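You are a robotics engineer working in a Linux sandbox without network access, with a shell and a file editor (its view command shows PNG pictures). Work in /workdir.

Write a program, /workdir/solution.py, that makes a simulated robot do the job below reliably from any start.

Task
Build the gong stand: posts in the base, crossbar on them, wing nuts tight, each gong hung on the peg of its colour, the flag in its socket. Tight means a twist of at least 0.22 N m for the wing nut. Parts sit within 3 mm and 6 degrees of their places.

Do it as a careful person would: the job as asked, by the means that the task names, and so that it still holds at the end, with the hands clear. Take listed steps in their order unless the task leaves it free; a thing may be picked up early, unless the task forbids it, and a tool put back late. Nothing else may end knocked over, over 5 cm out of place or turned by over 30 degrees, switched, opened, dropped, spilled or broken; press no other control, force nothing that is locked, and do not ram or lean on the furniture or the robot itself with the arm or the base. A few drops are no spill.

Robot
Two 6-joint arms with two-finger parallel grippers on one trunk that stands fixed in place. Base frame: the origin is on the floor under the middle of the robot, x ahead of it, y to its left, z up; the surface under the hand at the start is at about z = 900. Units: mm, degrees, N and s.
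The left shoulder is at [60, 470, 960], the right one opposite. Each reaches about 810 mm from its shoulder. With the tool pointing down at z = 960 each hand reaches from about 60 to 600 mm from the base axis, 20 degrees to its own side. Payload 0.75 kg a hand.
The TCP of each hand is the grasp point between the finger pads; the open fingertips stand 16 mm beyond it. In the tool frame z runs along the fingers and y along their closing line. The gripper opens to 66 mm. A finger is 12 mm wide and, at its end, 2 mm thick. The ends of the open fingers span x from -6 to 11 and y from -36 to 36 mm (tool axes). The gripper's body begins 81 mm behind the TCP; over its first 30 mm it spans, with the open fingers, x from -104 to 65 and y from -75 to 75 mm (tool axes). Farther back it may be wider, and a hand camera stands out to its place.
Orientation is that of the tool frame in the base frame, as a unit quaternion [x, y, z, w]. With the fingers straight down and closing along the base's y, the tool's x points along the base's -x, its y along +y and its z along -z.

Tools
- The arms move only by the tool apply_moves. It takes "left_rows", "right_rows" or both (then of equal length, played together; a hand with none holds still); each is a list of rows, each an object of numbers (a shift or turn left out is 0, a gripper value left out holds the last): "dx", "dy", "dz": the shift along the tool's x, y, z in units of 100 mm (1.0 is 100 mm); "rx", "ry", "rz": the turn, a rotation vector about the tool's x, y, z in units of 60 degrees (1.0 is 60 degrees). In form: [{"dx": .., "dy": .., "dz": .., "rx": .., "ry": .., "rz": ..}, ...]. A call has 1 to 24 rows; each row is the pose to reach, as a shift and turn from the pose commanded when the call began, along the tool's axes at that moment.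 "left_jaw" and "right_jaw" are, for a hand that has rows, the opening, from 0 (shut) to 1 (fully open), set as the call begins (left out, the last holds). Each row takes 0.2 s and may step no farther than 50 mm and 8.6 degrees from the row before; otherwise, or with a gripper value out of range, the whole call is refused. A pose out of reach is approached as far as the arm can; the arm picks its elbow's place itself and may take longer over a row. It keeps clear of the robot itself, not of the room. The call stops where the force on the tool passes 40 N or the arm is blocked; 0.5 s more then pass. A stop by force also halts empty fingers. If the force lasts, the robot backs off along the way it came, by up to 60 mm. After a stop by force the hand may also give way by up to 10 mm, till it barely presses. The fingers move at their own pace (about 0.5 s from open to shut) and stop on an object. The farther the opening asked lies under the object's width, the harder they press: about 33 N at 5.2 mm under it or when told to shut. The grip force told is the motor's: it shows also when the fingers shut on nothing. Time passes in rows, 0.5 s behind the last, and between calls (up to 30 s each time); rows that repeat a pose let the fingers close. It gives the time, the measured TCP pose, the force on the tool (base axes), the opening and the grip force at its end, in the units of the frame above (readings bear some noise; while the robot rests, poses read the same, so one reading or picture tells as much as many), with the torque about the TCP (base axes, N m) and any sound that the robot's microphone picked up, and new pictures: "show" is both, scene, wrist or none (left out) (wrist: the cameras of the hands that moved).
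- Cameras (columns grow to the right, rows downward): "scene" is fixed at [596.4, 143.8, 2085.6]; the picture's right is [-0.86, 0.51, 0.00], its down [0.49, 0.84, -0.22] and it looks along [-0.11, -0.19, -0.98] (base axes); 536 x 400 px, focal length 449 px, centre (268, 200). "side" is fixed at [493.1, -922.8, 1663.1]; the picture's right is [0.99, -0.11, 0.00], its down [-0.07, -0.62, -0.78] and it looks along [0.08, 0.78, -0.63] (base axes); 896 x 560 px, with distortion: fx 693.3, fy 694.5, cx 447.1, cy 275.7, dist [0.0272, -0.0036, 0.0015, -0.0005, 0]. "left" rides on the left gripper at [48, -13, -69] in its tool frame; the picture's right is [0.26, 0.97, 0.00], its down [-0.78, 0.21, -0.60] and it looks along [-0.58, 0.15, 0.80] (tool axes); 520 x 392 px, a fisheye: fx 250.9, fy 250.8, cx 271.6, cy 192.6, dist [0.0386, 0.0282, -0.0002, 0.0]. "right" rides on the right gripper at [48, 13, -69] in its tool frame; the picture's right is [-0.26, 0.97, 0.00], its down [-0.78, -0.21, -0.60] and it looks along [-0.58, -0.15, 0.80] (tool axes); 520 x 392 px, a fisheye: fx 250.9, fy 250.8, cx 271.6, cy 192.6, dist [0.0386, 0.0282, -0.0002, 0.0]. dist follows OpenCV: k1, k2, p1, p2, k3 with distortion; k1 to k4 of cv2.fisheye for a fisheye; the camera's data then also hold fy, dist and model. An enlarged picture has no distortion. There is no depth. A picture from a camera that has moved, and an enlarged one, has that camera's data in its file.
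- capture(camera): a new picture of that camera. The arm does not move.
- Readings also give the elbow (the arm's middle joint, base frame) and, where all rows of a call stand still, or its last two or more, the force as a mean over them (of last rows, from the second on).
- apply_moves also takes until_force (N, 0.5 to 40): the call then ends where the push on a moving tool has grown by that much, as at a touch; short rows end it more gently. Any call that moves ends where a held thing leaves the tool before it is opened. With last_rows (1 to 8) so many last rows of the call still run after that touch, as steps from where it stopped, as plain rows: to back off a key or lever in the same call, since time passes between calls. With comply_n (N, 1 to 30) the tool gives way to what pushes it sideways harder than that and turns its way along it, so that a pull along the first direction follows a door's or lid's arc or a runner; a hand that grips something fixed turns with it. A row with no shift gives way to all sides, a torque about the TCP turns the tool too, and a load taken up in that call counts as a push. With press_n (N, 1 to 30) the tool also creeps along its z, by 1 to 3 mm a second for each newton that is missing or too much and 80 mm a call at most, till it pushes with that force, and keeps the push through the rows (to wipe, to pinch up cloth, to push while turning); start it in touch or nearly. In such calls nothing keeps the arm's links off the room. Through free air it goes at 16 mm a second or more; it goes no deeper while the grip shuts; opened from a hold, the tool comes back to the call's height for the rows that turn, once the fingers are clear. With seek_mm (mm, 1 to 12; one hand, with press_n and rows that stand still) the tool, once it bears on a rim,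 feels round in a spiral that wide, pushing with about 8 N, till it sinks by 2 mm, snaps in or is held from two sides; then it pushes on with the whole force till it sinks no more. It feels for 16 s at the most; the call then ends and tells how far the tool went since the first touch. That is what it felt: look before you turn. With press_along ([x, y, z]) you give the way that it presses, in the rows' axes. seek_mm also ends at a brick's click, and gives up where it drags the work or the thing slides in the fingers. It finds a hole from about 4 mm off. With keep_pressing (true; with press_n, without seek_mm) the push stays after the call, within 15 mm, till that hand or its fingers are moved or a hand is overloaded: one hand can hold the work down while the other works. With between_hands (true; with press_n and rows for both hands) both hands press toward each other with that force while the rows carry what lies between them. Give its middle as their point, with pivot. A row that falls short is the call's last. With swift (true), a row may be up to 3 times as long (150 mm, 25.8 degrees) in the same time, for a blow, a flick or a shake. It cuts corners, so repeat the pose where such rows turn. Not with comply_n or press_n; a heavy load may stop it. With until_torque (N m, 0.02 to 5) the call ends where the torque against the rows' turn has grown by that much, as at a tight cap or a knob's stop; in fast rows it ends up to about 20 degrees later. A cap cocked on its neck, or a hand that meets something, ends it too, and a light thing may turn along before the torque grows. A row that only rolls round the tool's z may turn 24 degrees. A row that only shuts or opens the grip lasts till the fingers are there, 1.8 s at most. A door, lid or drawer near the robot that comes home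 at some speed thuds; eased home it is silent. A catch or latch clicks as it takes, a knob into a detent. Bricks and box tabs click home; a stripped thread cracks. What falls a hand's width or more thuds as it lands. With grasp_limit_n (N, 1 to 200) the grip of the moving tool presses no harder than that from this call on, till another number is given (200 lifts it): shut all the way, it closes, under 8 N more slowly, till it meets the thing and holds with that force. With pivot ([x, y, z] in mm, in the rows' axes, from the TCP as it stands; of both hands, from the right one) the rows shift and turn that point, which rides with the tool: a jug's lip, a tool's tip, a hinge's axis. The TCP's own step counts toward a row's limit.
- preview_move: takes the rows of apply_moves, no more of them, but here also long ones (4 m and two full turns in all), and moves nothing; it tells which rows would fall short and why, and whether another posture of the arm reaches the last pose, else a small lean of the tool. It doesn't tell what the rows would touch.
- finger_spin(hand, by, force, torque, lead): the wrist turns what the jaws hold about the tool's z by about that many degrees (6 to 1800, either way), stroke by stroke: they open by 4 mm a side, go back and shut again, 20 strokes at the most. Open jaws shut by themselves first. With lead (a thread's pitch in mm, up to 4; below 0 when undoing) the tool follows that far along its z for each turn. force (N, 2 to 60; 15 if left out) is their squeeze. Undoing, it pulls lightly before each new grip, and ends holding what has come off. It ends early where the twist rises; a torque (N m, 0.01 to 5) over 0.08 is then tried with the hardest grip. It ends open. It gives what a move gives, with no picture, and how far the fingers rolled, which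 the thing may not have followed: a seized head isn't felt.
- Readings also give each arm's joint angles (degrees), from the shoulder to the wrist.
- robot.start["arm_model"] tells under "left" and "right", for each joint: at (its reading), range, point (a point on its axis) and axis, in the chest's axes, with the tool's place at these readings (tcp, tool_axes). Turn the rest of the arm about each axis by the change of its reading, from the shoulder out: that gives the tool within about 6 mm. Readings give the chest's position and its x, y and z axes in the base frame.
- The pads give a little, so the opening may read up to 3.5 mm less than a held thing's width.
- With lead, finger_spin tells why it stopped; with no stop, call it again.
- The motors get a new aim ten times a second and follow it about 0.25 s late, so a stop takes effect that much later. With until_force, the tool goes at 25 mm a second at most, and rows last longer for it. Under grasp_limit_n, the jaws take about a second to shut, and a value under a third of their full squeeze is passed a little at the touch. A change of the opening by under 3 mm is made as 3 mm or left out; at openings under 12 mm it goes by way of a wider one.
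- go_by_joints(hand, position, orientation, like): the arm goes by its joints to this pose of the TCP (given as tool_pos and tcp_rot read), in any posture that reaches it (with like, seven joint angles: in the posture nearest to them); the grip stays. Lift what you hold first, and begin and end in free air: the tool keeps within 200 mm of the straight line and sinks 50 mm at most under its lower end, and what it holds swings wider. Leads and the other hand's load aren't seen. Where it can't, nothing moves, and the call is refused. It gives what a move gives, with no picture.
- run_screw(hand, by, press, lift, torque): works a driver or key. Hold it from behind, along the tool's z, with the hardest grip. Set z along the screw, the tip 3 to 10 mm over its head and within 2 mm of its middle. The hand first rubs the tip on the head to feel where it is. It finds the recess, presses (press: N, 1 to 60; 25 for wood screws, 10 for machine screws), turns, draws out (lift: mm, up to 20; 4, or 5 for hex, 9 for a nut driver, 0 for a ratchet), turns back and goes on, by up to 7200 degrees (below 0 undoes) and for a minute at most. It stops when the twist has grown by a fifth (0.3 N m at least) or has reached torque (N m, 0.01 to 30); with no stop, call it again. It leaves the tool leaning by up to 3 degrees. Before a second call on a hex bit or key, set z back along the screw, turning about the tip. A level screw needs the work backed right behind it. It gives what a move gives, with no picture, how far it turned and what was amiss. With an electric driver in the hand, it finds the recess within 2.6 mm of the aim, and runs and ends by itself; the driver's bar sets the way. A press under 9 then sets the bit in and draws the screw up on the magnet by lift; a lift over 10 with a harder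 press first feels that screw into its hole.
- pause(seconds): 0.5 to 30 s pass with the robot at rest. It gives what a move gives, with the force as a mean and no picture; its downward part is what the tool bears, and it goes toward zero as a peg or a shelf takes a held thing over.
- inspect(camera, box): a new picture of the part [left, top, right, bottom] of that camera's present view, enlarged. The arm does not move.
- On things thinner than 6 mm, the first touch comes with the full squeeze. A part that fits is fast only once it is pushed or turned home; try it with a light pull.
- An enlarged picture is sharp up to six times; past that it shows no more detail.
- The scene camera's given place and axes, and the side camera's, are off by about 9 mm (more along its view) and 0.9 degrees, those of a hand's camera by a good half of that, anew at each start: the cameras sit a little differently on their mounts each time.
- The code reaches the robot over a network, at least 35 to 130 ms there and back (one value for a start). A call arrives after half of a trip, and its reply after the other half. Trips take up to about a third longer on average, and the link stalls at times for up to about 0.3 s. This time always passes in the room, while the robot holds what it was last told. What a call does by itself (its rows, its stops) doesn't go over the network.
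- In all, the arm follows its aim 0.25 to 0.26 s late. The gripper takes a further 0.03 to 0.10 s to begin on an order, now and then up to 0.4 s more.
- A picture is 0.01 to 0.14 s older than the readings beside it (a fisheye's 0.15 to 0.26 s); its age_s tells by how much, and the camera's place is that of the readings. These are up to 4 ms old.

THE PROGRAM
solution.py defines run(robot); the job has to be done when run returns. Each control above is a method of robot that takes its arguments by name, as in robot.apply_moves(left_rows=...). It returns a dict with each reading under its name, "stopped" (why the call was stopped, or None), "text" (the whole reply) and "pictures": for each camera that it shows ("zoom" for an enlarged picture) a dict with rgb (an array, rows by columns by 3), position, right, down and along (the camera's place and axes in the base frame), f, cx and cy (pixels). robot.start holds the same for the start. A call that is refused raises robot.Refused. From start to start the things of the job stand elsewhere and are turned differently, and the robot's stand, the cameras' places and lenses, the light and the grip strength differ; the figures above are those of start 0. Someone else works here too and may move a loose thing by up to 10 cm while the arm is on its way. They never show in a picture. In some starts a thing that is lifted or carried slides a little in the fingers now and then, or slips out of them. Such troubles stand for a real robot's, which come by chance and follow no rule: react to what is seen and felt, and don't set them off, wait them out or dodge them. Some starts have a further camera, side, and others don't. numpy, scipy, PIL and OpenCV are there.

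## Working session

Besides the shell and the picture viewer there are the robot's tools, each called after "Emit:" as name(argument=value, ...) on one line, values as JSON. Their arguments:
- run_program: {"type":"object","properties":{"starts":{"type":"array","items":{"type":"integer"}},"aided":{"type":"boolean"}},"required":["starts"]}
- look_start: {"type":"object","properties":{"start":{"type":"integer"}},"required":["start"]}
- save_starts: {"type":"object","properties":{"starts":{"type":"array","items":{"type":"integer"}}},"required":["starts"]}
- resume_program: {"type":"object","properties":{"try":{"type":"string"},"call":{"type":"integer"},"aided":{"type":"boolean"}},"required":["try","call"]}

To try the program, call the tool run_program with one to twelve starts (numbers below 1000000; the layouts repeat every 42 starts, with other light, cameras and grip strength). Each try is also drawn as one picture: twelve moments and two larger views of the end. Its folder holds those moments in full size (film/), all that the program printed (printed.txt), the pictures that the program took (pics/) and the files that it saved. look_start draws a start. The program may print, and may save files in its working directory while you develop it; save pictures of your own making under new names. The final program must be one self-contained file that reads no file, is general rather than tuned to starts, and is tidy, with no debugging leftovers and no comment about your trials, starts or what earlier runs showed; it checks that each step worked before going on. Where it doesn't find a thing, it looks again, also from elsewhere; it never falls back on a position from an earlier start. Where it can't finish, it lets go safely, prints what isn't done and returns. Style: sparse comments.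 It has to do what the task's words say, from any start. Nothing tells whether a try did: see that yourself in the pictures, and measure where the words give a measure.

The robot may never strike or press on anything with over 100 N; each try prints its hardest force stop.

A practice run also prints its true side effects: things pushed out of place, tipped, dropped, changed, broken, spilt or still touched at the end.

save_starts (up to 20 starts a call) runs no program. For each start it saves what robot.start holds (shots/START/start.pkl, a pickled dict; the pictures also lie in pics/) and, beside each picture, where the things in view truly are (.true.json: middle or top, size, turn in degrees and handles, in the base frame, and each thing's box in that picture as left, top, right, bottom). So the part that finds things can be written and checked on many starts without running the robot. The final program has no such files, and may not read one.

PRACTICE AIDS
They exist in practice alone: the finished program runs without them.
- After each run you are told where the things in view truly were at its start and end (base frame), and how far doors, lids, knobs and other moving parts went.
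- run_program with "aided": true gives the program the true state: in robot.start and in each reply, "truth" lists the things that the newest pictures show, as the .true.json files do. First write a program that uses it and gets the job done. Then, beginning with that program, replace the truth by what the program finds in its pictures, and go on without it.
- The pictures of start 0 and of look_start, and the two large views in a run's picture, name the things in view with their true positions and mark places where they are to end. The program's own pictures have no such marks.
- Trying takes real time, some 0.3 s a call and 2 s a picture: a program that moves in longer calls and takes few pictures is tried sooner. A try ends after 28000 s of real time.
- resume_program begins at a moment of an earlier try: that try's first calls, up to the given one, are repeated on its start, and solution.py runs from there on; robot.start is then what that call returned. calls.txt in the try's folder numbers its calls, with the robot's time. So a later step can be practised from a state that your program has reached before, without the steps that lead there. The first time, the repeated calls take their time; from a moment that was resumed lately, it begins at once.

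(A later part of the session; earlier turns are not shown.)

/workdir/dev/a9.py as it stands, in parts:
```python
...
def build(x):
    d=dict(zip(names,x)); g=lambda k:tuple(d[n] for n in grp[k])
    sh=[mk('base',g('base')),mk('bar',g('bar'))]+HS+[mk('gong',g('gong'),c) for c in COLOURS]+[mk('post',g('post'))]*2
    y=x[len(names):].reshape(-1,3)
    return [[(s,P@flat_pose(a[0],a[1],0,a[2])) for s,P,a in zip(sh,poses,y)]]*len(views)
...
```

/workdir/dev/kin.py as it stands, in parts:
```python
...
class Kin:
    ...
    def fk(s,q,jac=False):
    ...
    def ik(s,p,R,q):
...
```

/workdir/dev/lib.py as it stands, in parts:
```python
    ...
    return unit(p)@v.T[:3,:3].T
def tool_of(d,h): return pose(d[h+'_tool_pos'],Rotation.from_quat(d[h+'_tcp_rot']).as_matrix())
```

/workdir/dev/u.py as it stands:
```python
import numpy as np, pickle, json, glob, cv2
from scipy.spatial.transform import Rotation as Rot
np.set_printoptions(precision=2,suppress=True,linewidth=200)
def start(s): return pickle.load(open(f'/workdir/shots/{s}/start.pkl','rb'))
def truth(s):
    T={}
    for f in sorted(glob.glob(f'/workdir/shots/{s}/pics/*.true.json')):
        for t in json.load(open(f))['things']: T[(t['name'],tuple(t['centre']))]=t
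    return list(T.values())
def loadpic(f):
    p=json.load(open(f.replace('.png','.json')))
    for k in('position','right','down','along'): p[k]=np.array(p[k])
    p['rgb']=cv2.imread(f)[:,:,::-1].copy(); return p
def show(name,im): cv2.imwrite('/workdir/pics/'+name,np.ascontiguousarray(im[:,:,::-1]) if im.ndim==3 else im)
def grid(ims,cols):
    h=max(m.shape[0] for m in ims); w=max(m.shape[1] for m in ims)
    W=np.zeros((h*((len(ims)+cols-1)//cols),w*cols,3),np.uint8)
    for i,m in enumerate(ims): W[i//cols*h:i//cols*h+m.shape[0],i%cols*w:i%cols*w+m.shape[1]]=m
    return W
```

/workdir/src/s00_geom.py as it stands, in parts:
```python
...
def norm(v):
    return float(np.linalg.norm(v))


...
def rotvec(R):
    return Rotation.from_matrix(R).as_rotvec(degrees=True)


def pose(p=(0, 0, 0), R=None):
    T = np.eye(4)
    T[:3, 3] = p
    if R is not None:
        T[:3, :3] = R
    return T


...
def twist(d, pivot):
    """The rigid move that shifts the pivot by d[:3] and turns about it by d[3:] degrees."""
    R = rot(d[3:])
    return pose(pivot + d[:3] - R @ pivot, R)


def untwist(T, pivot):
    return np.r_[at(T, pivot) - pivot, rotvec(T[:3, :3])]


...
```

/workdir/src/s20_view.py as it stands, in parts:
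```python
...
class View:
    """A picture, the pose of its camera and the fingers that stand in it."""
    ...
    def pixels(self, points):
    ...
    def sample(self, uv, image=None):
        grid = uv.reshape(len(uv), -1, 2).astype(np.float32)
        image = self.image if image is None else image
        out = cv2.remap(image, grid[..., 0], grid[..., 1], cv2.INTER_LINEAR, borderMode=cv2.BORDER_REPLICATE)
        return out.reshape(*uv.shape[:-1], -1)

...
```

View /workdir/pics/m.png

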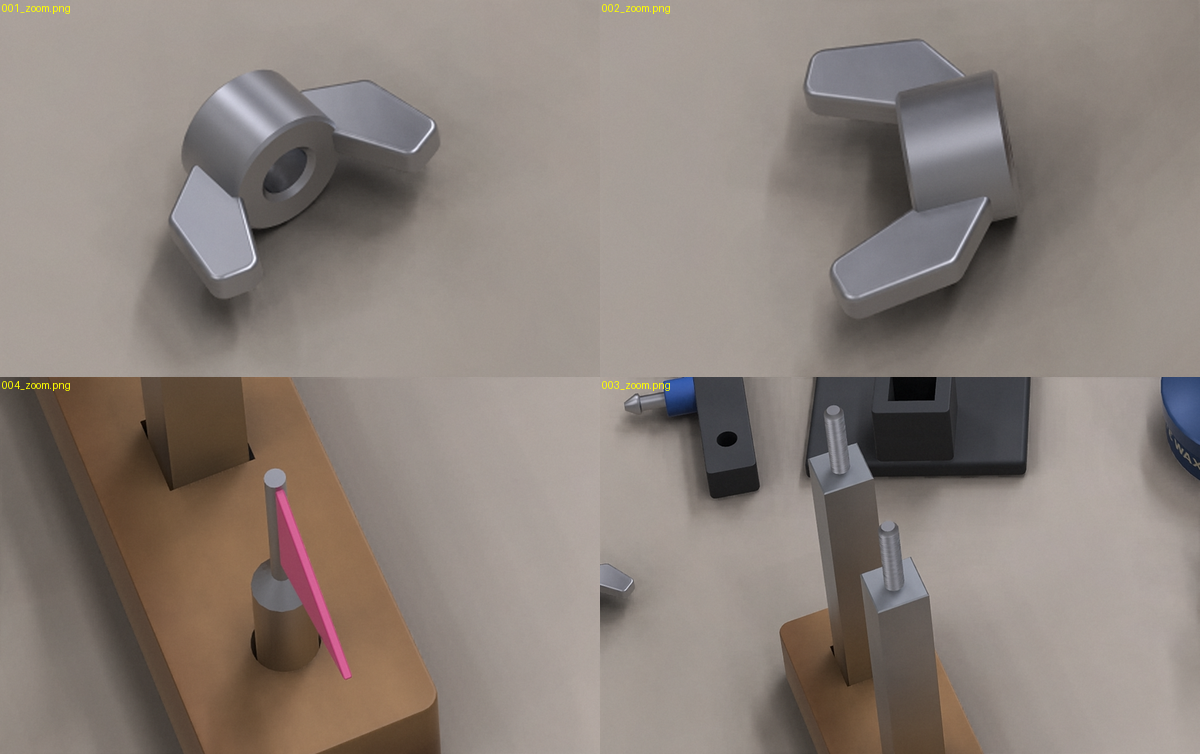

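```bash
cd /workdir/dev; cat > a11.py <<'E'
from lib import *
from kin import Kin
from scipy.optimize import least_squares
out,M,poses=pickle.load(open('cal1.pkl','rb'))
st=start(0)
small=[{k:v for k,v in o.items() if k!='p'} for o in out]
pickle.dump((small,M,poses),open('cal2.pkl','wb'))
for h in('right','left'):
    K=Kin(st,h)
    print(h,K.at,K.ax.round(2).tolist(),K.pt.round(1).tolist(),K.tcp)
    D=[o for o in small if o['cam']==h and o['box'] is None and o['q']>.55 and o['d']['tag'] in('calp','calb')]
    print(len(D))
    def grav(q):
        p,R,J=K.fk(q,True)
        # torque of point masses
        tau=np.zeros(6)
        Rr=np.eye(3);t=np.zeros(3);P=[];A=[]
        for a,pp,d in zip(K.ax,K.pt,q-K.at):
            A.append(Rr@a);P.append(Rr@pp+t);Mm=rot(a,d);t=t+Rr@(pp-Mm@pp);Rr=Rr@Mm
        wrist=p-R[:,2]*199.7
        ms=[((P[1]+P[2])/2+(P[2]-P[1])*.2,.8,2),((P[2]+wrist)/2,.7,3),(p-R[:,2]*110,.9,6)]
        for c,m,n in ms:
            for j in range(n): tau[j]+=A[j]@np.cross(c-P[j],[0,0,-9.81*m])/1000
        return tau
    for o in D:
        Tr=tool_of(o['d'],h); q=np.array(o['d'][h+'_joint angles'])[[0,1,3,4,5,6]]
        o['q6']=K.ik(Tr[:3,3],Tr[:3,:3],q); o['tau']=grav(o['q6']); o['qc']=K.ik(o['d']['cp'],o['d']['cR'],q)
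    def res(x,use,raw=False):
        x=x*use; r=[]
        for o in D:
            q=o['q6']+x[:6]+x[6:12]*o['tau']+x[24:30]*np.tanh(o['tau']/.05)+x[30:36]*(o['q6']-o['qc'])+x[36:42]*(o['q6']-K.at)/100
            p,R=K.fk(q); T=twist(x[12:18],K.pt[1])@pose(p,R)@twist(x[18:24],np.zeros(3))@M[h]
            d=untwist(T@inv(o['T']),o['T'][:3,3])
            if raw: r.append(untwist(T@inv(o['T']),p)); continue
            C=np.linalg.inv(o['info'])*1+np.diag(np.square([.2,.2,.2,.05,.05,.05]))
            r.append(np.linalg.solve(np.linalg.cholesky(C),d))
        return np.array(r) if raw else np.r_[np.concatenate(r),x/20]
    for name,idx in(('off',range(6)),('off+mount',[*range(6),*range(18,24)]),('off+flex+mount',[*range(12),*range(18,24)]),('+base',range(24)),('+lash',range(30)),('+err',[*range(24),*range(30,36)]),('+gain',[*range(24),*range(36,42)])):
        use=np.zeros(42); use[list(idx)]=1; I=list(idx)
        def full(y):
            x=np.zeros(42); x[I]=y; return x
        s=least_squares(lambda y:res(full(y),use),np.zeros(len(I)),loss='soft_l1'); x=full(s.x)
        r=res(x,use,True)
        print(name,round(s.cost),'rms',np.sqrt((r**2).mean(0)),'med',np.median(np.abs(r),0)); print('    ',[x[i:i+6].round(2).tolist() for i in range(0,42,6) if use[i]])
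E
time python3 a11.py
```

```text
right [ 59.87  10.64  66.87  -0.07 103.55  59.6 ] [[0.0, 0.0, 1.0], [-0.86, 0.5, 0.0], [-0.86, 0.5, 0.0], [0.49, 0.84, 0.22], [-0.86, 0.5, -0.0], [-0.01, -0.02, -1.0]] [[60.0, -470.2, 911.8], [60.0, -470.2, 959.9], [117.2, -371.7, 1243.7], [215.2, -202.8, 1287.0], [264.2, -118.3, 1308.6], [263.3, -120.1, 1203.9]] [ 262.6 -121.7 1108.9]
46
off 403 rms [1.44 1.42 1.2  0.18 0.34 0.09] med [0.81 1.21 0.8  0.16 0.27 0.07]
     [[0.45, -0.5, 0.49, -0.15, -1.05, 4.17]]
off+mount 268 rms [1.2  1.22 1.07 0.2  0.3  0.08] med [0.69 0.92 0.88 0.13 0.21 0.06]
     [[0.44, -0.58, 0.61, -0.11, -1.05, 2.08], [-0.65, 0.66, 0.39, 0.05, -0.22, 2.09]]
off+flex+mount 224 rms [1.15 1.21 0.77 0.23 0.32 0.08] med [0.66 0.75 0.41 0.16 0.2  0.07]
     [[0.44, -1.15, -0.24, -0.15, -0.93, 2.03], [-0.0, 0.09, 0.2, 0.56, -0.04, 0.39], [-0.79, 0.55, 1.17, 0.0, -0.18, 2.12]]
+base 78 rms [0.6  0.48 0.5  0.12 0.18 0.06] med [0.47 0.25 0.21 0.05 0.09 0.05]
     [[-0.02, 0.78, -0.65, 0.13, -1.0, 1.86], [0.0, 0.01, 0.09, 0.24, -0.11, 1.07], [-4.72, -0.92, -0.34, 0.24, -0.8, -0.03], [-1.1, 0.28, 0.02, -0.03, -0.07, 1.86]]
+lash 78 rms [0.59 0.47 0.5  0.12 0.18 0.06] med [0.47 0.25 0.22 0.05 0.09 0.05]
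     [[-0.0, 0.39, -0.35, 0.12, -0.99, 1.86], [0.0, 0.01, 0.11, 0.3, -0.1, 0.66], [-4.72, -0.91, -0.38, 0.25, -0.8, -0.04], [-1.1, 0.27, 0.03, -0.03, -0.07, 1.86], [0.0, 0.39, -0.35, -0.01, -0.0, 16.7]]
+err 77 rms [0.6  0.47 0.5  0.12 0.18 0.06] med [0.46 0.23 0.22 0.05 0.09 0.06]
     [[-0.03, 0.77, -0.71, 0.13, -0.98, 1.87], [-0.0, 0.01, 0.11, 0.23, -0.13, 1.06], [-4.7, -0.91, -0.43, 0.23, -0.79, -0.02], [-1.08, 0.28, -0.01, -0.03, -0.08, 1.85], [-0.03, -0.0, -0.0, -0.01, -0.01, 0.02]]
+gain 73 rms [0.59 0.47 0.51 0.12 0.18 0.06] med [0.45 0.22 0.18 0.04 0.09 0.04]
     [[0.03, 0.38, 0.2, 0.14, -0.92, 1.88], [-0.0, 0.08, -0.17, -1.92, -0.01, 0.85], [-4.51, -1.21, -0.38, 0.21, -0.78, -0.03], [-1.16, 0.25, 0.24, -0.03, -0.08, 1.88], [0.11, -0.42, 0.38, -2.81, -0.01, 0.02]]
left [ 59.8   12.04  65.02   0.12 104.25  59.58] [[0.0, 0.0, -1.0], [0.86, 0.5, 0.0], [0.86, 0.5, 0.0], [-0.49, 0.84, -0.22], [0.86, 0.5, -0.0], [0.01, -0.02, 1.0]] [[60.0, 469.8, 911.9], [60.0, 469.8, 959.9], [120.8, 365.4, 1240.9], [218.8, 196.9, 1285.7], [267.9, 112.7, 1308.0], [266.5, 114.7, 1203.3]] [ 265.3  116.4 1108.3]
45
off 485 rms [1.11 1.38 1.33 0.17 0.28 0.11] med [0.63 0.89 0.71 0.11 0.15 0.06]
     [[-1.87, 0.61, -1.13, 2.82, 2.63, -0.51]]
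off+mount 391 rms [1.04 0.95 1.2  0.17 0.28 0.1 ] med [0.81 0.58 0.73 0.11 0.13 0.08]
     [[-1.84, 0.55, -0.98, 2.81, 2.53, -0.25], [-0.91, 0.69, -0.25, 0.03, -0.08, 0.26]]
off+flex+mount 278 rms [0.74 1.08 0.47 0.25 0.16 0.13] med [0.54 0.83 0.2  0.17 0.11 0.08]
     [[-1.86, 1.26, -2.08, 2.83, 2.53, -0.25], [-0.0, -0.08, 0.27, -0.65, -0.01, -5.11], [-0.8, 0.46, -1.12, 0.03, -0.11, 0.25]]
+base 68 rms [0.31 0.31 0.38 0.09 0.1  0.06] med [0.18 0.19 0.19 0.05 0.06 0.03]
     [[-0.51, -0.0, -0.14, 2.76, 2.35, 0.14], [0.0, 0.01, 0.06, 0.16, -0.09, -1.41], [8.38, 1.6, -0.81, -0.29, -0.22, 0.49], [-0.99, -0.06, -0.2, 0.03, -0.05, -0.18]]
+lash 67 rms [0.31 0.29 0.38 0.09 0.1  0.06] med [0.2  0.17 0.2  0.06 0.06 0.03]
     [[-0.5, 0.0, -0.04, 2.76, 2.36, 0.14], [0.0, 0.01, 0.05, 0.29, -0.0, 0.01], [8.49, 1.58, -0.88, -0.31, -0.26, 0.5], [-0.99, -0.06, -0.17, 0.03, -0.04, -0.19], [-0.0, 0.0, -0.04, -0.02, -0.03, -0.0]]
+err 64 rms [0.32 0.31 0.39 0.08 0.1  0.06] med [0.19 0.2  0.19 0.05 0.05 0.04]
     [[-0.49, -0.05, -0.07, 2.75, 2.36, 0.19], [0.0, 0.01, 0.05, 0.22, -0.08, -0.67], [8.42, 1.52, -0.88, -0.28, -0.21, 0.51], [-0.97, -0.04, -0.22, 0.03, -0.04, -0.14], [-0.03, -0.01, -0.02, -0.11, -0.08, 0.02]]
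+gain 59 rms [0.27 0.26 0.4  0.09 0.1  0.06] med [0.13 0.14 0.17 0.05 0.06 0.04]
     [[-0.44, -0.67, 0.44, 2.76, 2.46, 0.13], [-0.0, 0.07, -0.09, -0.04, -0.06, -0.74], [8.87, 1.24, -1.51, -0.16, -0.11, 0.5], [-1.1, -0.05, 0.01, 0.03, -0.06, -0.22], [0.38, -0.31, 0.19, -0.09, -0.04, 0.01]]
real	1m8.240s
user	1m7.272s
sys	0m0.145s
```

```bash
cd /workdir/dev; cat > a12.py <<'E'
from lib import *
from kin import Kin
L=pickle.load(open('../runs/007_start0/log.pkl','rb'))
for d in L: d.pop('pics',None)
pickle.dump(L,open('log7.pkl','wb'))
st=start(0)
import matplotlib; matplotlib.use('Agg')
E
python3 a12.py; cat > a13.py <<'E'
from lib import *
from kin import Kin
L=pickle.load(open('log7.pkl','rb')); st=start(0)
for h in('right','left'):
    K=Kin(st,h); rows=[]
    for i,d in enumerate(L):
        if d['hand']!=h or d['tag']!='cal': continue
        if L[i+1]['tag']=='cal' and np.allclose(L[i+1]['q1'],d['q1']): continue
        Tr=tool_of(d,h); q=np.array(d[h+'_joint angles'])[[0,1,3,4,5,6]]
        q6=K.ik(Tr[:3,3],Tr[:3,:3],q); qc=d['q1']
        Rr=np.eye(3);t=np.zeros(3);P=[];A=[]
        for a,pp,dd in zip(K.ax,K.pt,q6-K.at):
            A.append(Rr@a);P.append(Rr@pp+t);Mm=rot(a,dd);t=t+Rr@(pp-Mm@pp);Rr=Rr@Mm
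        p,R=K.fk(q6); wrist=p-R[:,2]*199.7
        C=[P[2],wrist,p,p+R[:,0]*100]
        lever=np.array([[A[j]@np.cross(c-P[j],-Z)/1000 for c in C] for j in range(6)])
        after=None
        if L[i+1]['tag'] in('calp','calb'):
            T2=tool_of(L[i+1],h); after=untwist(T2@inv(Tr),Tr[:3,3])
        rows.append((q6,qc,d['q1']-d['q0'],lever,q-q6,after,d[h+'_wrist_force']))
    q6,qc,dq,lev,dj=[np.array([r[k] for r in rows]) for k in range(5)]
    print(h,len(rows),'reading-vs-ik',dj.mean(0),dj.std(0),'creep',np.abs([r[5] for r in rows if r[5] is not None]).mean(0))
    e=q6-qc
    for j in range(6):
        m=np.abs(dq[:,j])>2.5; s=np.sign(dq[m,j])
        cols={0:[],1:[0,1,2],2:[1,2],3:[2],4:[2,3],5:[3]}[j]
        Xg=lev[m][:,j][:,cols]
        A=np.c_[np.ones(m.sum()),s,Xg]
        x=np.linalg.lstsq(A,e[m,j],rcond=None)[0]; r=e[m,j]-A@x
        g=np.abs(Xg@x[2:]); A2=np.c_[A,s*g]; x2=np.linalg.lstsq(A2,e[m,j],rcond=None)[0]; r2=e[m,j]-A2@x2
        big=np.abs(dq[m,j])>4
        print(j,x,'rms',r.std().round(3),'| with load fric',x2,r2.std().round(3),'small/big resid*dir',(r2*s)[~big].mean().round(3),(r2*s)[big].mean().round(3))
E
python3 a13.py
```

```text
right 56 reading-vs-ik [-0.01 -0.05  0.09 -0.   -0.04 -0.01] [0.04 0.05 0.08 0.06 0.07 0.07] creep [0.22 0.21 0.18 0.07 0.07 0.07]
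0 [ 0.03 -0.26] rms 0.096 | with load fric [ 0.03 -0.26  0.  ] 0.096 small/big resid*dir -0.013 0.012
1 [-0.11 -0.67 -0.06  2.31  0.16] rms 0.166 | with load fric [ 0.23  0.08  1.2   0.5   0.83 -0.74] 0.15 small/big resid*dir 0.015 -0.012
2 [-0.31 -0.52  3.83 -0.54] rms 0.243 | with load fric [ 0.32  1.32  1.63 -0.45 -1.92] 0.24 small/big resid*dir 0.062 -0.039
3 [-0.07 -0.12  2.82] rms 0.139 | with load fric [-0.07 -0.08  2.24 -0.63] 0.134 small/big resid*dir -0.034 0.03
4 [ 0.01 -0.18  1.06 -0.04] rms 0.201 | with load fric [ 0.01 -0.2   1.35 -0.08  0.88] 0.201 small/big resid*dir 0.023 -0.02
5 [ 0.01 -0.32 -0.79] rms 0.14 | with load fric [ 0.01 -0.33 -0.59  2.3 ] 0.14 small/big resid*dir 0.075 -0.042
left 54 reading-vs-ik [ 0.01  0.03 -0.    0.   -0.02  0.02] [0.05 0.05 0.09 0.07 0.08 0.07] creep [0.2  0.22 0.24 0.07 0.07 0.06]
0 [ 0.02 -0.28] rms 0.091 | with load fric [ 0.02 -0.28  0.  ] 0.091 small/big resid*dir 0.004 -0.003
1 [ 0.08 -0.74  1.59  2.27 -0.61] rms 0.156 | with load fric [ 1.25 -0.15  3.99 -1.96  0.21 -0.62] 0.105 small/big resid*dir 0.02 -0.013
2 [-1.06 -0.56  4.77  0.64] rms 0.212 | with load fric [-0.02  1.07  1.12  0.8  -1.  ] 0.209 small/big resid*dir 0.103 -0.061
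3 [-0.05 -0.12  2.12] rms 0.146 | with load fric [-0.05 -0.11  1.78 -0.25] 0.146 small/big resid*dir 0.003 -0.002
4 [-0.   -0.09  2.78 -0.61] rms 0.166 | with load fric [-0.   -0.06  2.46 -0.53 -0.31] 0.165 small/big resid*dir -0.007 0.004
5 [ 0.01 -0.35 -0.66] rms 0.206 | with load fric [ 0.   -0.3  -1.67 -5.52] 0.2 small/big resid*dir 0.066 -0.033Traceback (most recent call last):
  File "/workdir/dev/a12.py", line 7, in <module>
    import matplotlib; matplotlib.use('Agg')
    ^^^^^^^^^^^^^^^^^
ModuleNotFoundError: No module named 'matplotlib'
```

```bash
cd /workdir/dev
cat > a14.py <<'E'
from lib import *
for s in range(30):
    T=truth(s); g=lambda n:[t for t in T if t['name']==n]
    f=lambda t:'%3d,%4d,%4d'%(t['centre'][0],t['centre'][1],t['yaw'])
    o=[]
    for n in('gong stand base','crossbar','slotted gong holder','post holder','wing nut'):
        o.append(' / '.join(f(t) for t in g(n)))
    extra=[t['name']+str(t['centre']) for t in T if not any(k in t['name'] for k in('gong','crossbar','post','nut','flag'))]
    print('%2d'%s,' | '.join(o), start(s)['chest position'])
E
python3 a14.py; python3 - <<'E'
import sys; sys.path.insert(0,'/workdir/dev')
from lib import *
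ims=[]
for s in range(12):
    v=View(start(s)['pictures']['scene'])
    xs,ys=np.meshgrid(np.linspace(850,150,280),np.linspace(620,-620,496),indexing='ij')
    ims.append(v.sample(v.pixels(np.stack([xs,ys,0*xs+905],-1)),v.rgb))
show('m.png',grid(ims,3))
E
```

```text
 0 459, -84, -94 | 347, -89, -81 | 411, 225, -69 | 447,-378, -71 | 362,-395, -79 / 331,-284,  41 [-0.0, -0.2, 959.9]
 1 411, -41, -95 | 290, -39, -87 | 342, 236, -91 |  | 315,-316, 150 / 340,-406,-143 [0.1, -0.1, 960.1]
 2 553,  12, -89 | 457,   7,  96 |  | 491,-270, -85 | 529,-397,   9 / 384,-268, 135 [-0.1, 0.0, 959.9]
 3 517, -34, -91 | 405,-113, -78 |  |  | 488,-415,  19 / 442,-326,   9 [0.1, -0.1, 959.9]
 4 553,  44, -81 | 452,  60, -90 | 488, 378, -74 | 540,-224, -67 | 415,-258,-129 / 434,-126,  23 [0.0, 0.0, 960.0]
 5 508, -78,  91 | 391,-175, -86 |  | 533,-390, -85 | 491,-270, 161 / 435,-434,-112 [0.0, -0.2, 959.9]
 6 565,  10, -90 | 453,  11,  86 | 514, 310,-115 |  | 450,-384,-131 / 464,-316, -39 [-0.0, -0.1, 960.1]
 7 541,   8, -93 | 452,  10, -90 | 533, 309, -95 | 552,-296, -65 | 416,-196,-168 / 392,-102,  74 [-0.0, 0.1, 960.0]
 8 424, -53, -88 | 299, -90,  77 | 374, 276,-110 |  | 277,-283, -66 / 481,-297, -46 [-0.1, -0.0, 960.0]
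 9 510,  -7, -90 | 402,  37, -97 | 437, 317,-106 | 519,-251, -90 | 584,-315, -88 / 445,-264,  84 [-0.1, 0.0, 960.1]
10 390,-102, -87 | 273,-101, -87 | 380, 190, -92 | 377,-365, -91 | 314,-421, 101 / 323,-310,-101 [-0.2, 0.1, 960.0]
11 473,  51, -87 | 352,  60, -90 | 417, 337, -63 |  | 473,-330, -22 / 390,-179,   3 [0.2, 0.1, 960.0]
12 443,  14, -89 | 337,  19, -85 | 411, 289, -98 | 374,-300, -96 | 288,-226, -85 / 513,-188,  15 [-0.2, -0.0, 960.2]
13 454, -89, -90 | 348, -86, -96 | 419, 178, -84 | 391,-401, -87 | 301,-288,-111 / 464,-303,-116 [-0.2, -0.1, 959.8]
14 563,  13, -90 | 448,  30,  77 |  |  | 625,-390, 161 / 430,-355,-162 [-0.1, -0.2, 960.0]
15 454, -10, -92 | 352,  10, -90 | 423, 328,-110 | 431,-292, -95 | 302, -38,  90 / 328,-187, -75 [-0.1, -0.1, 959.9]
16 527,  22, -92 | 417,  33, -94 |  | 545,-297, -83 | 357,-161,  84 / 459,-197, -56 [0.0, 0.0, 960.0]
17 530, -99, -89 | 424,-134, -88 |  | 533,-364, -79 | 348,-148, 111 / 406,-408, -29 [-0.0, 0.1, 960.2]
18 476, -17,  89 | 355,   2, -76 | 392, 291, -86 | 428,-274, -75 | 293,-349, -88 / 317,-195,  78 [0.1, 0.1, 959.9]
19 521,-100, -86 | 395, -83,  97 |  | 525,-375,-111 | 408,-422, 128 / 409,-339, -27 [0.2, -0.0, 960.0]
20 408,  18, -98 | 307,  56, -91 | 396, 317, -85 | 403,-311,-100 | 246,  13,-110 / 305,-351,  27 [0.0, 0.0, 960.1]
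21 475,  51, -93 | 379,  40, -92 | 438, 327, -87 | 485,-229,-104 | 308,-142, -86 / 394,-213,  36 [0.1, 0.1, 960.1]
22 452,  17, -88 | 362, -10, -89 | 423, 300,-104 | 471,-244, -88 | 383,-224, -54 / 331,-327,  83 [-0.1, -0.0, 959.9]
23 503,  23, -97 | 378,   7, -86 |  | 503,-226, -85 | 432,-228, 127 / 398,-328, 162 [0.0, -0.0, 959.9]
24 526, -98, -88 | 400,-201,  82 | 426, 217, -88 | 502,-355,-101 | 383,-415,-137 / 397,-479, -27 [-0.0, -0.0, 959.8]
25 498, -81, -95 | 399,-152, -91 | 446, 206,-110 | 481,-403,-121 | 543,-270,-102 / 581,-451, -41 [-0.1, -0.1, 960.2]
26 444, -59, -84 | 324, -65, -91 | 440, 279, -82 | 490,-343, -73 | 373,-257, 166 / 379,-363, 109 [0.0, -0.2, 959.9]
27 521, -43, -88 | 398, -94, -87 |  | 493,-344, -83 | 398,-280, -43 / 371,-426, 177 [-0.1, 0.0, 960.0]
28 393, -39, -86 | 278, -64, -89 | 358, 260,-124 | 427,-292, -85 | 276,-253,-121 / 482,-406,  -1 [0.1, 0.2, 960.1]
29 552, -85, -81 | 433, -71, -91 |  |  | 436,-277,-178 / 426,-367,  26 [0.1, 0.1, 960.1]
```

View /workdir/pics/m.png

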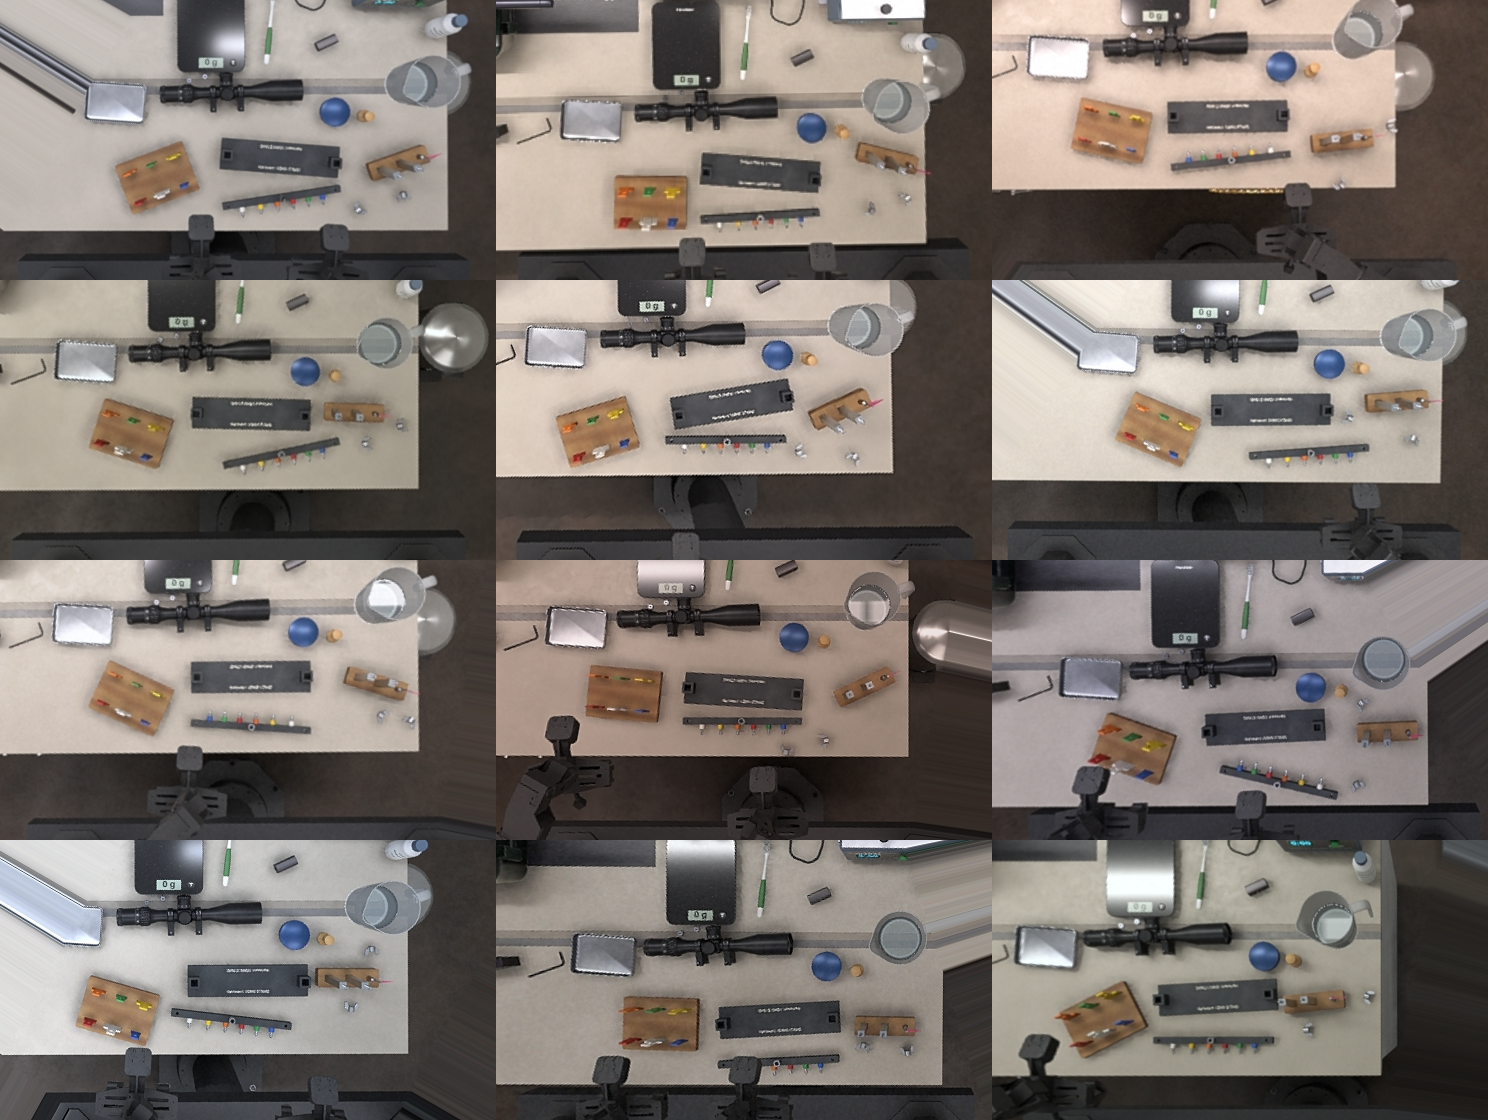

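```bash
cd /workdir/dev
python3 - <<'E'
from lib import *
st=start(0)
print(json.dumps(st['arm_model']['right'])[:1500])
p=st['pictures']['right']; print({k:v for k,v in p.items() if k!='rgb'})
L=pickle.load(open('log7.pkl','rb'))
from kin import Kin
# stiffness: tau=J^T w vs joint error
for h in('right',):
    K=Kin(st,h); E=[];TAU=[];LEV=[]
    for d in L:
        if d['hand']!=h or d['tag'] not in('calp','calb'): continue
        Tr=tool_of(d,h); q=np.array(d[h+'_joint angles'])[[0,1,3,4,5,6]]
        q6=K.ik(Tr[:3,3],Tr[:3,:3],q); qc=K.ik(d['cp'],d['cR'],q)
        p,R,J=K.fk(q6,True); J=J.copy(); J[:3]*=180/np.pi/1000
        F=np.array(d.get(h+'_mean force',d[h+'_wrist_force'])); tau=J.T@np.r_[F,d[h+'_wrist_torque']]
        Rr=np.eye(3);t=np.zeros(3);P=[];A=[]
        for a,pp,dd in zip(K.ax,K.pt,q6-K.at):
            A.append(Rr@a);P.append(Rr@pp+t);Mm=rot(a,dd);t=t+Rr@(pp-Mm@pp);Rr=Rr@Mm
        C=[P[2],p-R[:,2]*199.7,p,p+R[:,0]*100]
        LEV.append([[A[j]@np.cross(c-P[j],-Z)/1000 for c in C] for j in range(6)]); E.append(q6-qc); TAU.append(tau)
    E,TAU,LEV=map(np.array,(E,TAU,LEV))
    for j in range(6):
        cols={0:[],1:[0,1,2],2:[1,2],3:[2,3],4:[2,3],5:[3]}[j]
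        A=np.c_[np.ones(len(E)),TAU[:,j],LEV[:,j][:,cols]]
        x=np.linalg.lstsq(A,E[:,j],rcond=None)[0]
        print(j,x,'resid',(E[:,j]-A@x).std().round(3),'tau sd',TAU[:,j].std().round(3),'e sd',E[:,j].std().round(2))
E
```

```text
{"at": [59.87, 10.64, 0.0, 66.87, -0.07, 103.55, 59.6], "range": [[-175.0, 175.0], [-104.0, 70.0], [0.0, 0.0], [2.0, 178.0], [-175.0, 175.0], [-105.0, 126.0], [-175.0, 175.0]], "point": [[60.0, -470.0, -48.1], [60.0, -470.0, 0.0], [60.0, -470.0, 0.0], [117.2, -371.5, 283.8], [215.2, -202.6, 327.1], [264.2, -118.1, 348.7], [263.3, -119.9, 244.0]], "axis": [[0.0, 0.0, 1.0], [-0.8649, 0.5019, 0.0], [0.0, 0.0, 0.0], [-0.8649, 0.5019, 0.0], [0.49, 0.8445, 0.2162], [-0.8648, 0.5021, -0.0012], [-0.0084, -0.0167, -0.9998]], "slides": [false, false, false, false, false, false, false], "tcp": [262.6, -121.5, 149.0], "tool_axes": [[-1.0, -0.0037, 0.0076], [-0.0038, 0.9999, -0.0167], [-0.0076, -0.0167, -0.9998]]}
{'position': array([ 215.5, -107.7, 1178.1]), 'right': array([ 0.25,  0.97, -0.02]), 'down': array([ 0.78, -0.19,  0.59]), 'along': array([ 0.57, -0.16, -0.8 ]), 'f': 250.9, 'cx': 271.6, 'cy': 192.6, 'fy': 250.8, 'dist': array([ 0.04,  0.03, -0.  ,  0.  ]), 'model': 'fisheye', 'age_s': 0.221}
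0 [0.06 0.95] resid 0.221 tau sd 0.11 e sd 0.24
1 [ -6.55  -0.58 -27.33  24.68   1.34] resid 0.533 tau sd 0.207 e sd 0.61
2 [-1.96  0.71  7.76  0.95] resid 0.22 tau sd 0.646 e sd 0.48
3 [-0.04  0.07  4.05  0.09] resid 0.133 tau sd 0.046 e sd 0.18
4 [ 0.02 -0.23  0.64  0.45] resid 0.209 tau sd 0.461 e sd 0.24
5 [-0.    6.25 -0.33] resid 0.243 tau sd 0.027 e sd 0.3
```

```bash
cd /workdir; cat > src/s30_chain.py <<'E'
# ---------------------------------------------------------------- arm kinematics

def turns(axis, degrees):
    c, s = np.cos(np.radians(degrees)), np.sin(np.radians(degrees))
    i, j = (axis + 1) % 3, (axis + 2) % 3
    R = np.zeros(np.shape(degrees) + (3, 3))
    R[..., axis, axis], R[..., i, i], R[..., j, j], R[..., j, i], R[..., i, j] = 1, c, c, s, -s
    return R


def tool_reading(reply, name):
    return pose(reply[name + "_tool_pos"], Rotation.from_quat(reply[name + "_tcp_rot"]).as_matrix())


class Chain:
    """Waist, shoulder, elbow and a spherical wrist, seen from the shoulder; all angles zero is straight up."""

    USED = [0, 1, 3, 4, 5, 6]

    def __init__(self, model):
        point, axis, read = (np.array(model[key], float)[self.USED] for key in ("point", "axis", "at"))
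        self.shoulder = point[1]
        self.upper, self.fore, self.hand = (norm(b - a) for a, b in
                                            ((point[1], point[2]), (point[2], point[4]), (point[4], model["tcp"])))
        tool = pose(model["tcp"] - self.shoulder, Rotation.from_matrix(np.transpose(model["tool_axes"])).as_matrix())
        q = min(self.solve(tool)[0], key=lambda q: abs(abs(q[3]) - abs(read[3])))
        self.sign = np.sign((self.axes(q)[0] * axis).sum(1))
        self.zero = q - self.sign * read
        self.low, self.high = np.sort(np.array(model["range"])[self.USED].T * self.sign + self.zero, 0)

    def links(self, q):
        """The elbow, the wrist, the forearm's axes and the tool's pose."""
        q = np.moveaxis(np.asarray(q, float), -1, 0)
        waist = turns(2, q[0])
        forearm = waist @ turns(1, q[1] + q[2])
        elbow = (waist @ turns(1, q[1]))[..., 2] * self.upper
        wrist = elbow + forearm[..., 2] * self.fore
        T = np.zeros(q.shape[1:] + (4, 4))
        T[..., :3, :3] = forearm @ turns(2, q[3]) @ turns(1, q[4]) @ turns(2, q[5])
        T[..., :3, 3], T[..., 3, 3] = wrist + T[..., :3, 2] * self.hand, 1
        return elbow, wrist, forearm, T

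    def tool(self, q):
        return self.links(q)[3]

    def axes(self, q):
        elbow, wrist, forearm, T = self.links(q)
        return (np.array([Z, forearm[:, 1], forearm[:, 1], forearm[:, 2], forearm @ turns(2, q[3])[:, 1], T[:3, 2]]),
                np.array([0 * Z, 0 * Z, elbow, wrist, wrist, wrist]))

    def jacobian(self, q):
        """The tool's twist in its own axes for a degree of each joint."""
        (axes, points), T = self.axes(q), self.tool(q)
        return np.r_[T[:3, :3].T @ np.radians(np.cross(axes, T[:3, 3] - points)).T, T[:3, :3].T @ axes.T]

    def solve(self, T):
        """Both wrist postures for each pose, and how many millimetres of reach are to spare."""
        wrist = T[..., :3, 3] - self.hand * T[..., :3, 2]
        far, a, b = np.linalg.norm(wrist, axis=-1), self.upper, self.fore
        bend = np.arccos(np.clip((far ** 2 - a * a - b * b) / (2 * a * b), -1, 1))
        lean = np.arccos(wrist[..., 2] / far) - np.arctan2(b * np.sin(bend), a + b * np.cos(bend))
        arm = np.degrees([np.arctan2(wrist[..., 1], wrist[..., 0]), lean, bend])
        M = np.swapaxes(turns(2, arm[0]) @ turns(1, arm[1] + arm[2]), -1, -2) @ T[..., :3, :3]
        both = [[*arm, *np.degrees([np.arctan2(s * M[..., 1, 2], s * M[..., 0, 2]),
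                                    s * np.arccos(np.clip(M[..., 2, 2], -1, 1)),
                                    np.arctan2(s * M[..., 2, 1], -s * M[..., 2, 0])])] for s in (1, -1)]
        return np.moveaxis(np.array(both), (0, 1), (-2, -1)), a + b - far

    def nearest(self, T, like):
        both = like + (self.solve(T)[0] - like + 180) % 360 - 180
        return both[np.abs(both - like).sum(1).argmin()]
E
cat > dev/build.py <<'E'
import sys,glob
# usage: build.py [extra files...]  -> solution.py
src=[open(f).read().strip('\n') for f in sorted(glob.glob('/workdir/src/s*.py'))+sys.argv[1:]]
open('/workdir/solution.py','w').write('\n\n\n'.join(src)+'\n')
E
cd dev; python3 - <<'E'
from lib import *
st=start(0); L=pickle.load(open('log7.pkl','rb'))
for h in('right','left'):
    C=Chain(st['arm_model'][h]); print(C.upper,C.fore,C.hand,C.sign,C.zero,C.low,C.high)
    F=pose(C.shoulder+[0,0,960]); E=[]
    for d in L[::3]:
        j=np.array(d[h+'_joint angles'])[C.USED]*C.sign+C.zero
        E.append(C.nearest(inv(F)@tool_reading(d,h),j)-j)
    print(np.mean(E,0),np.std(E,0))
print([ (s,round(Chain(start(s)['arm_model']['left']).upper,2),round(Chain(start(s)['arm_model']['left']).hand,2), np.round(start(s)['left_joint angles']).tolist(),np.round(start(s)['right_joint angles']).tolist(),start(s)['left_tool_pos'],start(s)['right_tool_pos']) for s in range(8)])
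E
cat > p5.py <<'E'
import pickle
LOG=[]
class J:
    def __init__(s,robot,name):
        s.r=robot; s.n=name; s.C=Chain(robot.start['arm_model'][name]); s.F=pose(s.C.shoulder+[0,0,960]); s.read(robot.start); s.c=s.q.copy()
    def read(s,r):
        s.j=np.array(r[s.n+'_joint angles'])[s.C.USED]*s.C.sign+s.C.zero
        s.q=s.C.nearest(inv(s.F)@tool_reading(r,s.n),s.j)
    def rec(s,r,tag,**k):
        s.read(r); d={a:b for a,b in r.items() if a not in('pictures','text')}; d.update(tag=tag,hand=s.n,c=s.c.copy(),q=s.q.copy(),j=s.j.copy(),**k); LOG.append(d)
        if r.get('stopped'): print(tag,'STOP',r['stopped'])
    def joint(s,q,tag='j'):
        T=s.F@s.C.tool(q); like=np.insert((q-s.C.zero)*s.C.sign,2,0)
        r=s.r.go_by_joints(hand=s.n,position=T[:3,3].tolist(),orientation=Rotation.from_matrix(T[:3,:3]).as_quat().tolist(),like=like.tolist())
        s.c=np.array(q,float); s.rec(r,tag)
    def rows(s,qs,tag,**k):
        for i in range(0,len(qs),24):
            T0=inv(s.C.tool(s.c)); rows=[]
            for q in qs[i:i+24]:
                D=T0@s.C.tool(q); rows.append(dict(zip(('dx','dy','dz','rx','ry','rz'),np.r_[D[:3,3]/100,rotvec(D[:3,:3])/60].tolist())))
            c0=s.c.copy(); r=s.r.apply_moves(**{s.n+'_rows':rows},**k); s.c=np.array(qs[i:i+24][-1]); s.rec(r,tag,c0=c0)
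    def go(s,q,tag='m',**k):
        n=int(np.abs(q-s.c).sum()/4.5)+2; t=(np.arange(n)+1)/n; t=t*t*(3-2*t)
        s.rows(s.c+t[:,None]*(q-s.c),tag,**k)
    def ik(s,p,R): return s.C.nearest(inv(s.F)@pose(p,R),s.c)
    def pic(s,cam,box=None):
        p=s.r.capture(camera=cam)['pictures'][cam] if box is None else s.r.inspect(camera=cam,box=[float(b) for b in box])['pictures']['zoom']
        LOG[-1].setdefault('pics',[]).append((cam,box,p))
DOWN=np.diag([-1.,1,-1])
def run(robot):
    L=J(robot,'left'); R=J(robot,'right'); rng=np.random.default_rng(1)
    L.joint(L.ik([300,500,1150],DOWN)); R.joint(R.ik([420,-200,1130],rot(Z,30)@rot(Y,-20)@DOWN))
    q0=R.c.copy()
    for d in np.r_[np.arange(1,26)*.1,2.5-np.arange(1,36)*.1,-1+np.arange(1,26)*.1]: R.rows([q0+d],'ramp')
    k=0
    while k<70:
        p=[rng.uniform(280,520),rng.uniform(-450,100),rng.uniform(1190,1260)]
        Rt=rot(Z,rng.uniform(-10,90))@rot(Y,-rng.uniform(0,95))@rot(Z,rng.uniform(-150,150))@DOWN
        both,spare=R.C.solve(inv(R.F)@pose(p,Rt)); q=both[rng.integers(2)]
        if spare<8 or (q<R.C.low+10).any() or (q>R.C.high-10).any() or abs(q[4])<18 or abs(q[3])>110: continue
        path=R.C.tool(R.c+np.linspace(0,1,20)[:,None]*(q-R.c))
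        if (path[3:,2,3]+960).min()<1165 or (path[:,0,3]).min()<130: continue
        if q[4]*R.c[4]<0:
            t=R.c[4]/(R.c[4]-q[4]); m=R.c+t*(q-R.c); a=m.copy(); a[4]=12*np.sign(R.c[4]); b=a.copy(); b[4]*=-1
            R.go(a,'pre'); R.go(b,'cross')
        R.go(q,'big'); 
        if np.abs(R.q-R.c).max()>5: print('lost',R.q-R.c); R.joint(q)
        R.go(q+rng.choice([-1,1],6)*rng.uniform(2.2,3.2,6),'small'); k+=1
    pickle.dump(LOG,open('log.pkl','wb'))
    R.joint(R.ik([400,-230,1150],rot(Z,30)@DOWN))
    L.joint(L.ik([330,60,1230],rot(Z,-80)@rot(Y,-62)@DOWN))
    for a in(0,45,90,135,180,-45,-90):
        R.go(R.ik([400,-230,1150],rot(Z,30+a)@DOWN) if a!=-45 else R.ik([400,-230,1150],rot(Z,90)@DOWN),'show')
        if a==-45: R.go(R.ik([400,-230,1150],rot(Z,30+a)@DOWN),'show')
        R.pic('left'); R.pic('side',[130,90,450,360])
    pickle.dump(LOG,open('log.pkl','wb'))
E
python3 build.py p5.py
```

```text
305.8047252741527 300.05427842308796 199.73534990081248 [1. 1. 1. 1. 1. 1.] [  0.01  11.21 -11.2   -0.04  -0.02   0.04] [-174.99  -92.79   -9.2  -175.04 -105.02 -174.96] [175.01  81.21 166.8  174.96 125.98 175.04]
[ 0.    0.01  0.01  0.04 -0.01  0.01] [0.04 0.05 0.07 0.06 0.08 0.05]
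305.87088779418025 299.9968499834623 199.75119524047912 [-1.  1.  1. -1.  1. -1.] [ -0.01  11.22 -11.2    0.04  -0.04  -0.05] [-175.01  -92.78   -9.2  -174.96 -105.04 -175.05] [174.99  81.22 166.8  175.04 125.96 174.95]
[ 0.01  0.02 -0.03 -0.06  0.03  0.03] [0.03 0.04 0.07 0.05 0.07 0.06]
[(0, 305.87, 199.75, [60.0, 12.0, 0.0, 65.0, 0.0, 104.0, 60.0], [60.0, 11.0, 0.0, 67.0, -0.0, 104.0, 60.0], [265.3, 116.5, 1108.4], [262.6, -121.4, 1108.9]), (1, 305.85, 199.74, [60.0, 16.0, 0.0, 60.0, 0.0, 106.0, 60.0], [60.0, 9.0, 0.0, 70.0, 0.0, 103.0, 59.0], [270.8, 101.7, 1108.7], [258.8, -129.3, 1108.3]), (2, 305.83, 199.75, [-51.0, 2.0, 0.0, 80.0, 0.0, 100.0, -51.0], [60.0, 18.0, 0.0, 56.0, 0.0, 107.0, 60.0], [285.1, 751.0, 1103.2], [274.3, -91.1, 1108.2]), (3, 305.84, 199.78, [-45.0, 2.0, 0.0, 80.0, -0.0, 99.0, -45.0], [-41.0, 2.0, 0.0, 80.0, -0.0, 99.0, -40.0], [317.2, 727.9, 1096.4], [336.2, -707.2, 1097.0]), (4, 305.83, 199.74, [49.0, 3.0, 0.0, 71.0, 0.0, 107.0, 49.0], [0.0, -19.0, 0.0, 91.0, -0.0, 109.0, -0.0], [296.1, 196.1, 1137.6], [300.5, -469.8, 1155.9]), (5, 305.88, 199.78, [-37.0, 2.0, 0.0, 79.0, -0.0, 100.0, -37.0], [49.0, 2.0, 0.0, 78.0, 0.0, 101.0, 49.0], [350.4, 689.5, 1100.1], [295.8, -195.3, 1110.9]), (6, 305.89, 199.74, [50.0, 9.0, 0.0, 69.0, 0.0, 103.0, 50.0], [-35.0, 2.0, 0.0, 80.0, -0.0, 100.0, -35.0], [313.5, 165.8, 1109.0], [358.3, -678.5, 1098.1]), (7, 305.85, 199.74, [31.0, 1.0, 0.0, 80.0, 0.0, 101.0, 30.0], [61.0, 21.0, 0.0, 52.0, 0.0, 109.0, 60.0], [364.8, 289.7, 1109.3], [277.0, -81.2, 1108.5])]
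```

Emit:
run_program(starts=[0], aided=true)

```text
start 0: the program ran to its end; ended at 1454 s after 467 calls; force stops 0; side effects: none; picture: runs/008_start0/film.png
truly, at the start (base frame, mm): gong stand base middle [459.0, -84.0, 917.0], turned -94.0 degrees; square post middle [431.0, -331.0, 974.0], turned -71.0 degrees; square post middle [447.0, -378.0, 974.0], turned -71.0 degrees; white gong middle [376.0, 212.0, 942.0], turned -69.0 degrees; yellow gong middle [467.0, 184.0, 940.0], turned -69.0 degrees; orange gong middle [426.0, 293.0, 938.0], turned -69.0 degrees; red gong middle [355.0, 266.0, 936.0], turned -69.0 degrees; green gong middle [447.0, 238.0, 935.0], turned -69.0 degrees; blue gong middle [396.0, 157.0, 933.0], turned -69.0 degrees; crossbar middle [347.0, -89.0, 914.0], turned -81.0 degrees; wind flag middle [469.0, -441.0, 942.0], turned -71.0 degrees; wing nut middle [362.0, -395.0, 908.0], turned -79.0 degrees; wing nut middle [331.0, -284.0, 908.0], turned 41.0 degrees; slotted gong holder middle [411.0, 225.0, 908.0], turned -69.0 degrees; post holder middle [447.0, -378.0, 912.0], turned -71.0 degrees; wax tin lid middle [575.0, -220.0, 919.0], turned -90.0 degrees
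truly, at the end (base frame, mm): gong stand base middle [459.0, -84.0, 917.0], turned -94.0 degrees; square post middle [431.0, -331.0, 974.0], turned -71.0 degrees; square post middle [447.0, -378.0, 974.0], turned -71.0 degrees; white gong middle [376.0, 212.0, 942.0], turned -69.0 degrees; yellow gong middle [467.0, 184.0, 940.0], turned -69.0 degrees; orange gong middle [426.0, 293.0, 938.0], turned -69.0 degrees; red gong middle [355.0, 266.0, 936.0], turned -69.0 degrees; green gong middle [447.0, 238.0, 935.0], turned -69.0 degrees; blue gong middle [396.0, 157.0, 933.0], turned -69.0 degrees; crossbar middle [347.0, -89.0, 914.0], turned -81.0 degrees; wind flag middle [469.0, -441.0, 942.0], turned -71.0 degrees; wing nut middle [362.0, -395.0, 908.0], turned -79.0 degrees; wing nut middle [331.0, -284.0, 908.0], turned 41.0 degrees; post holder middle [447.0, -378.0, 912.0], turned -71.0 degrees; wax tin lid middle [575.0, -220.0, 919.0], turned -90.0 degrees; felt wax dauber middle [565.0, -295.0, 927.0], turned -90.0 degrees
truly, parts that move: kitchen scale tare button slides from 0 (shut) to 2 (open) mm: -0 at the start, -0 to -0 on the way, -0 at the end
```

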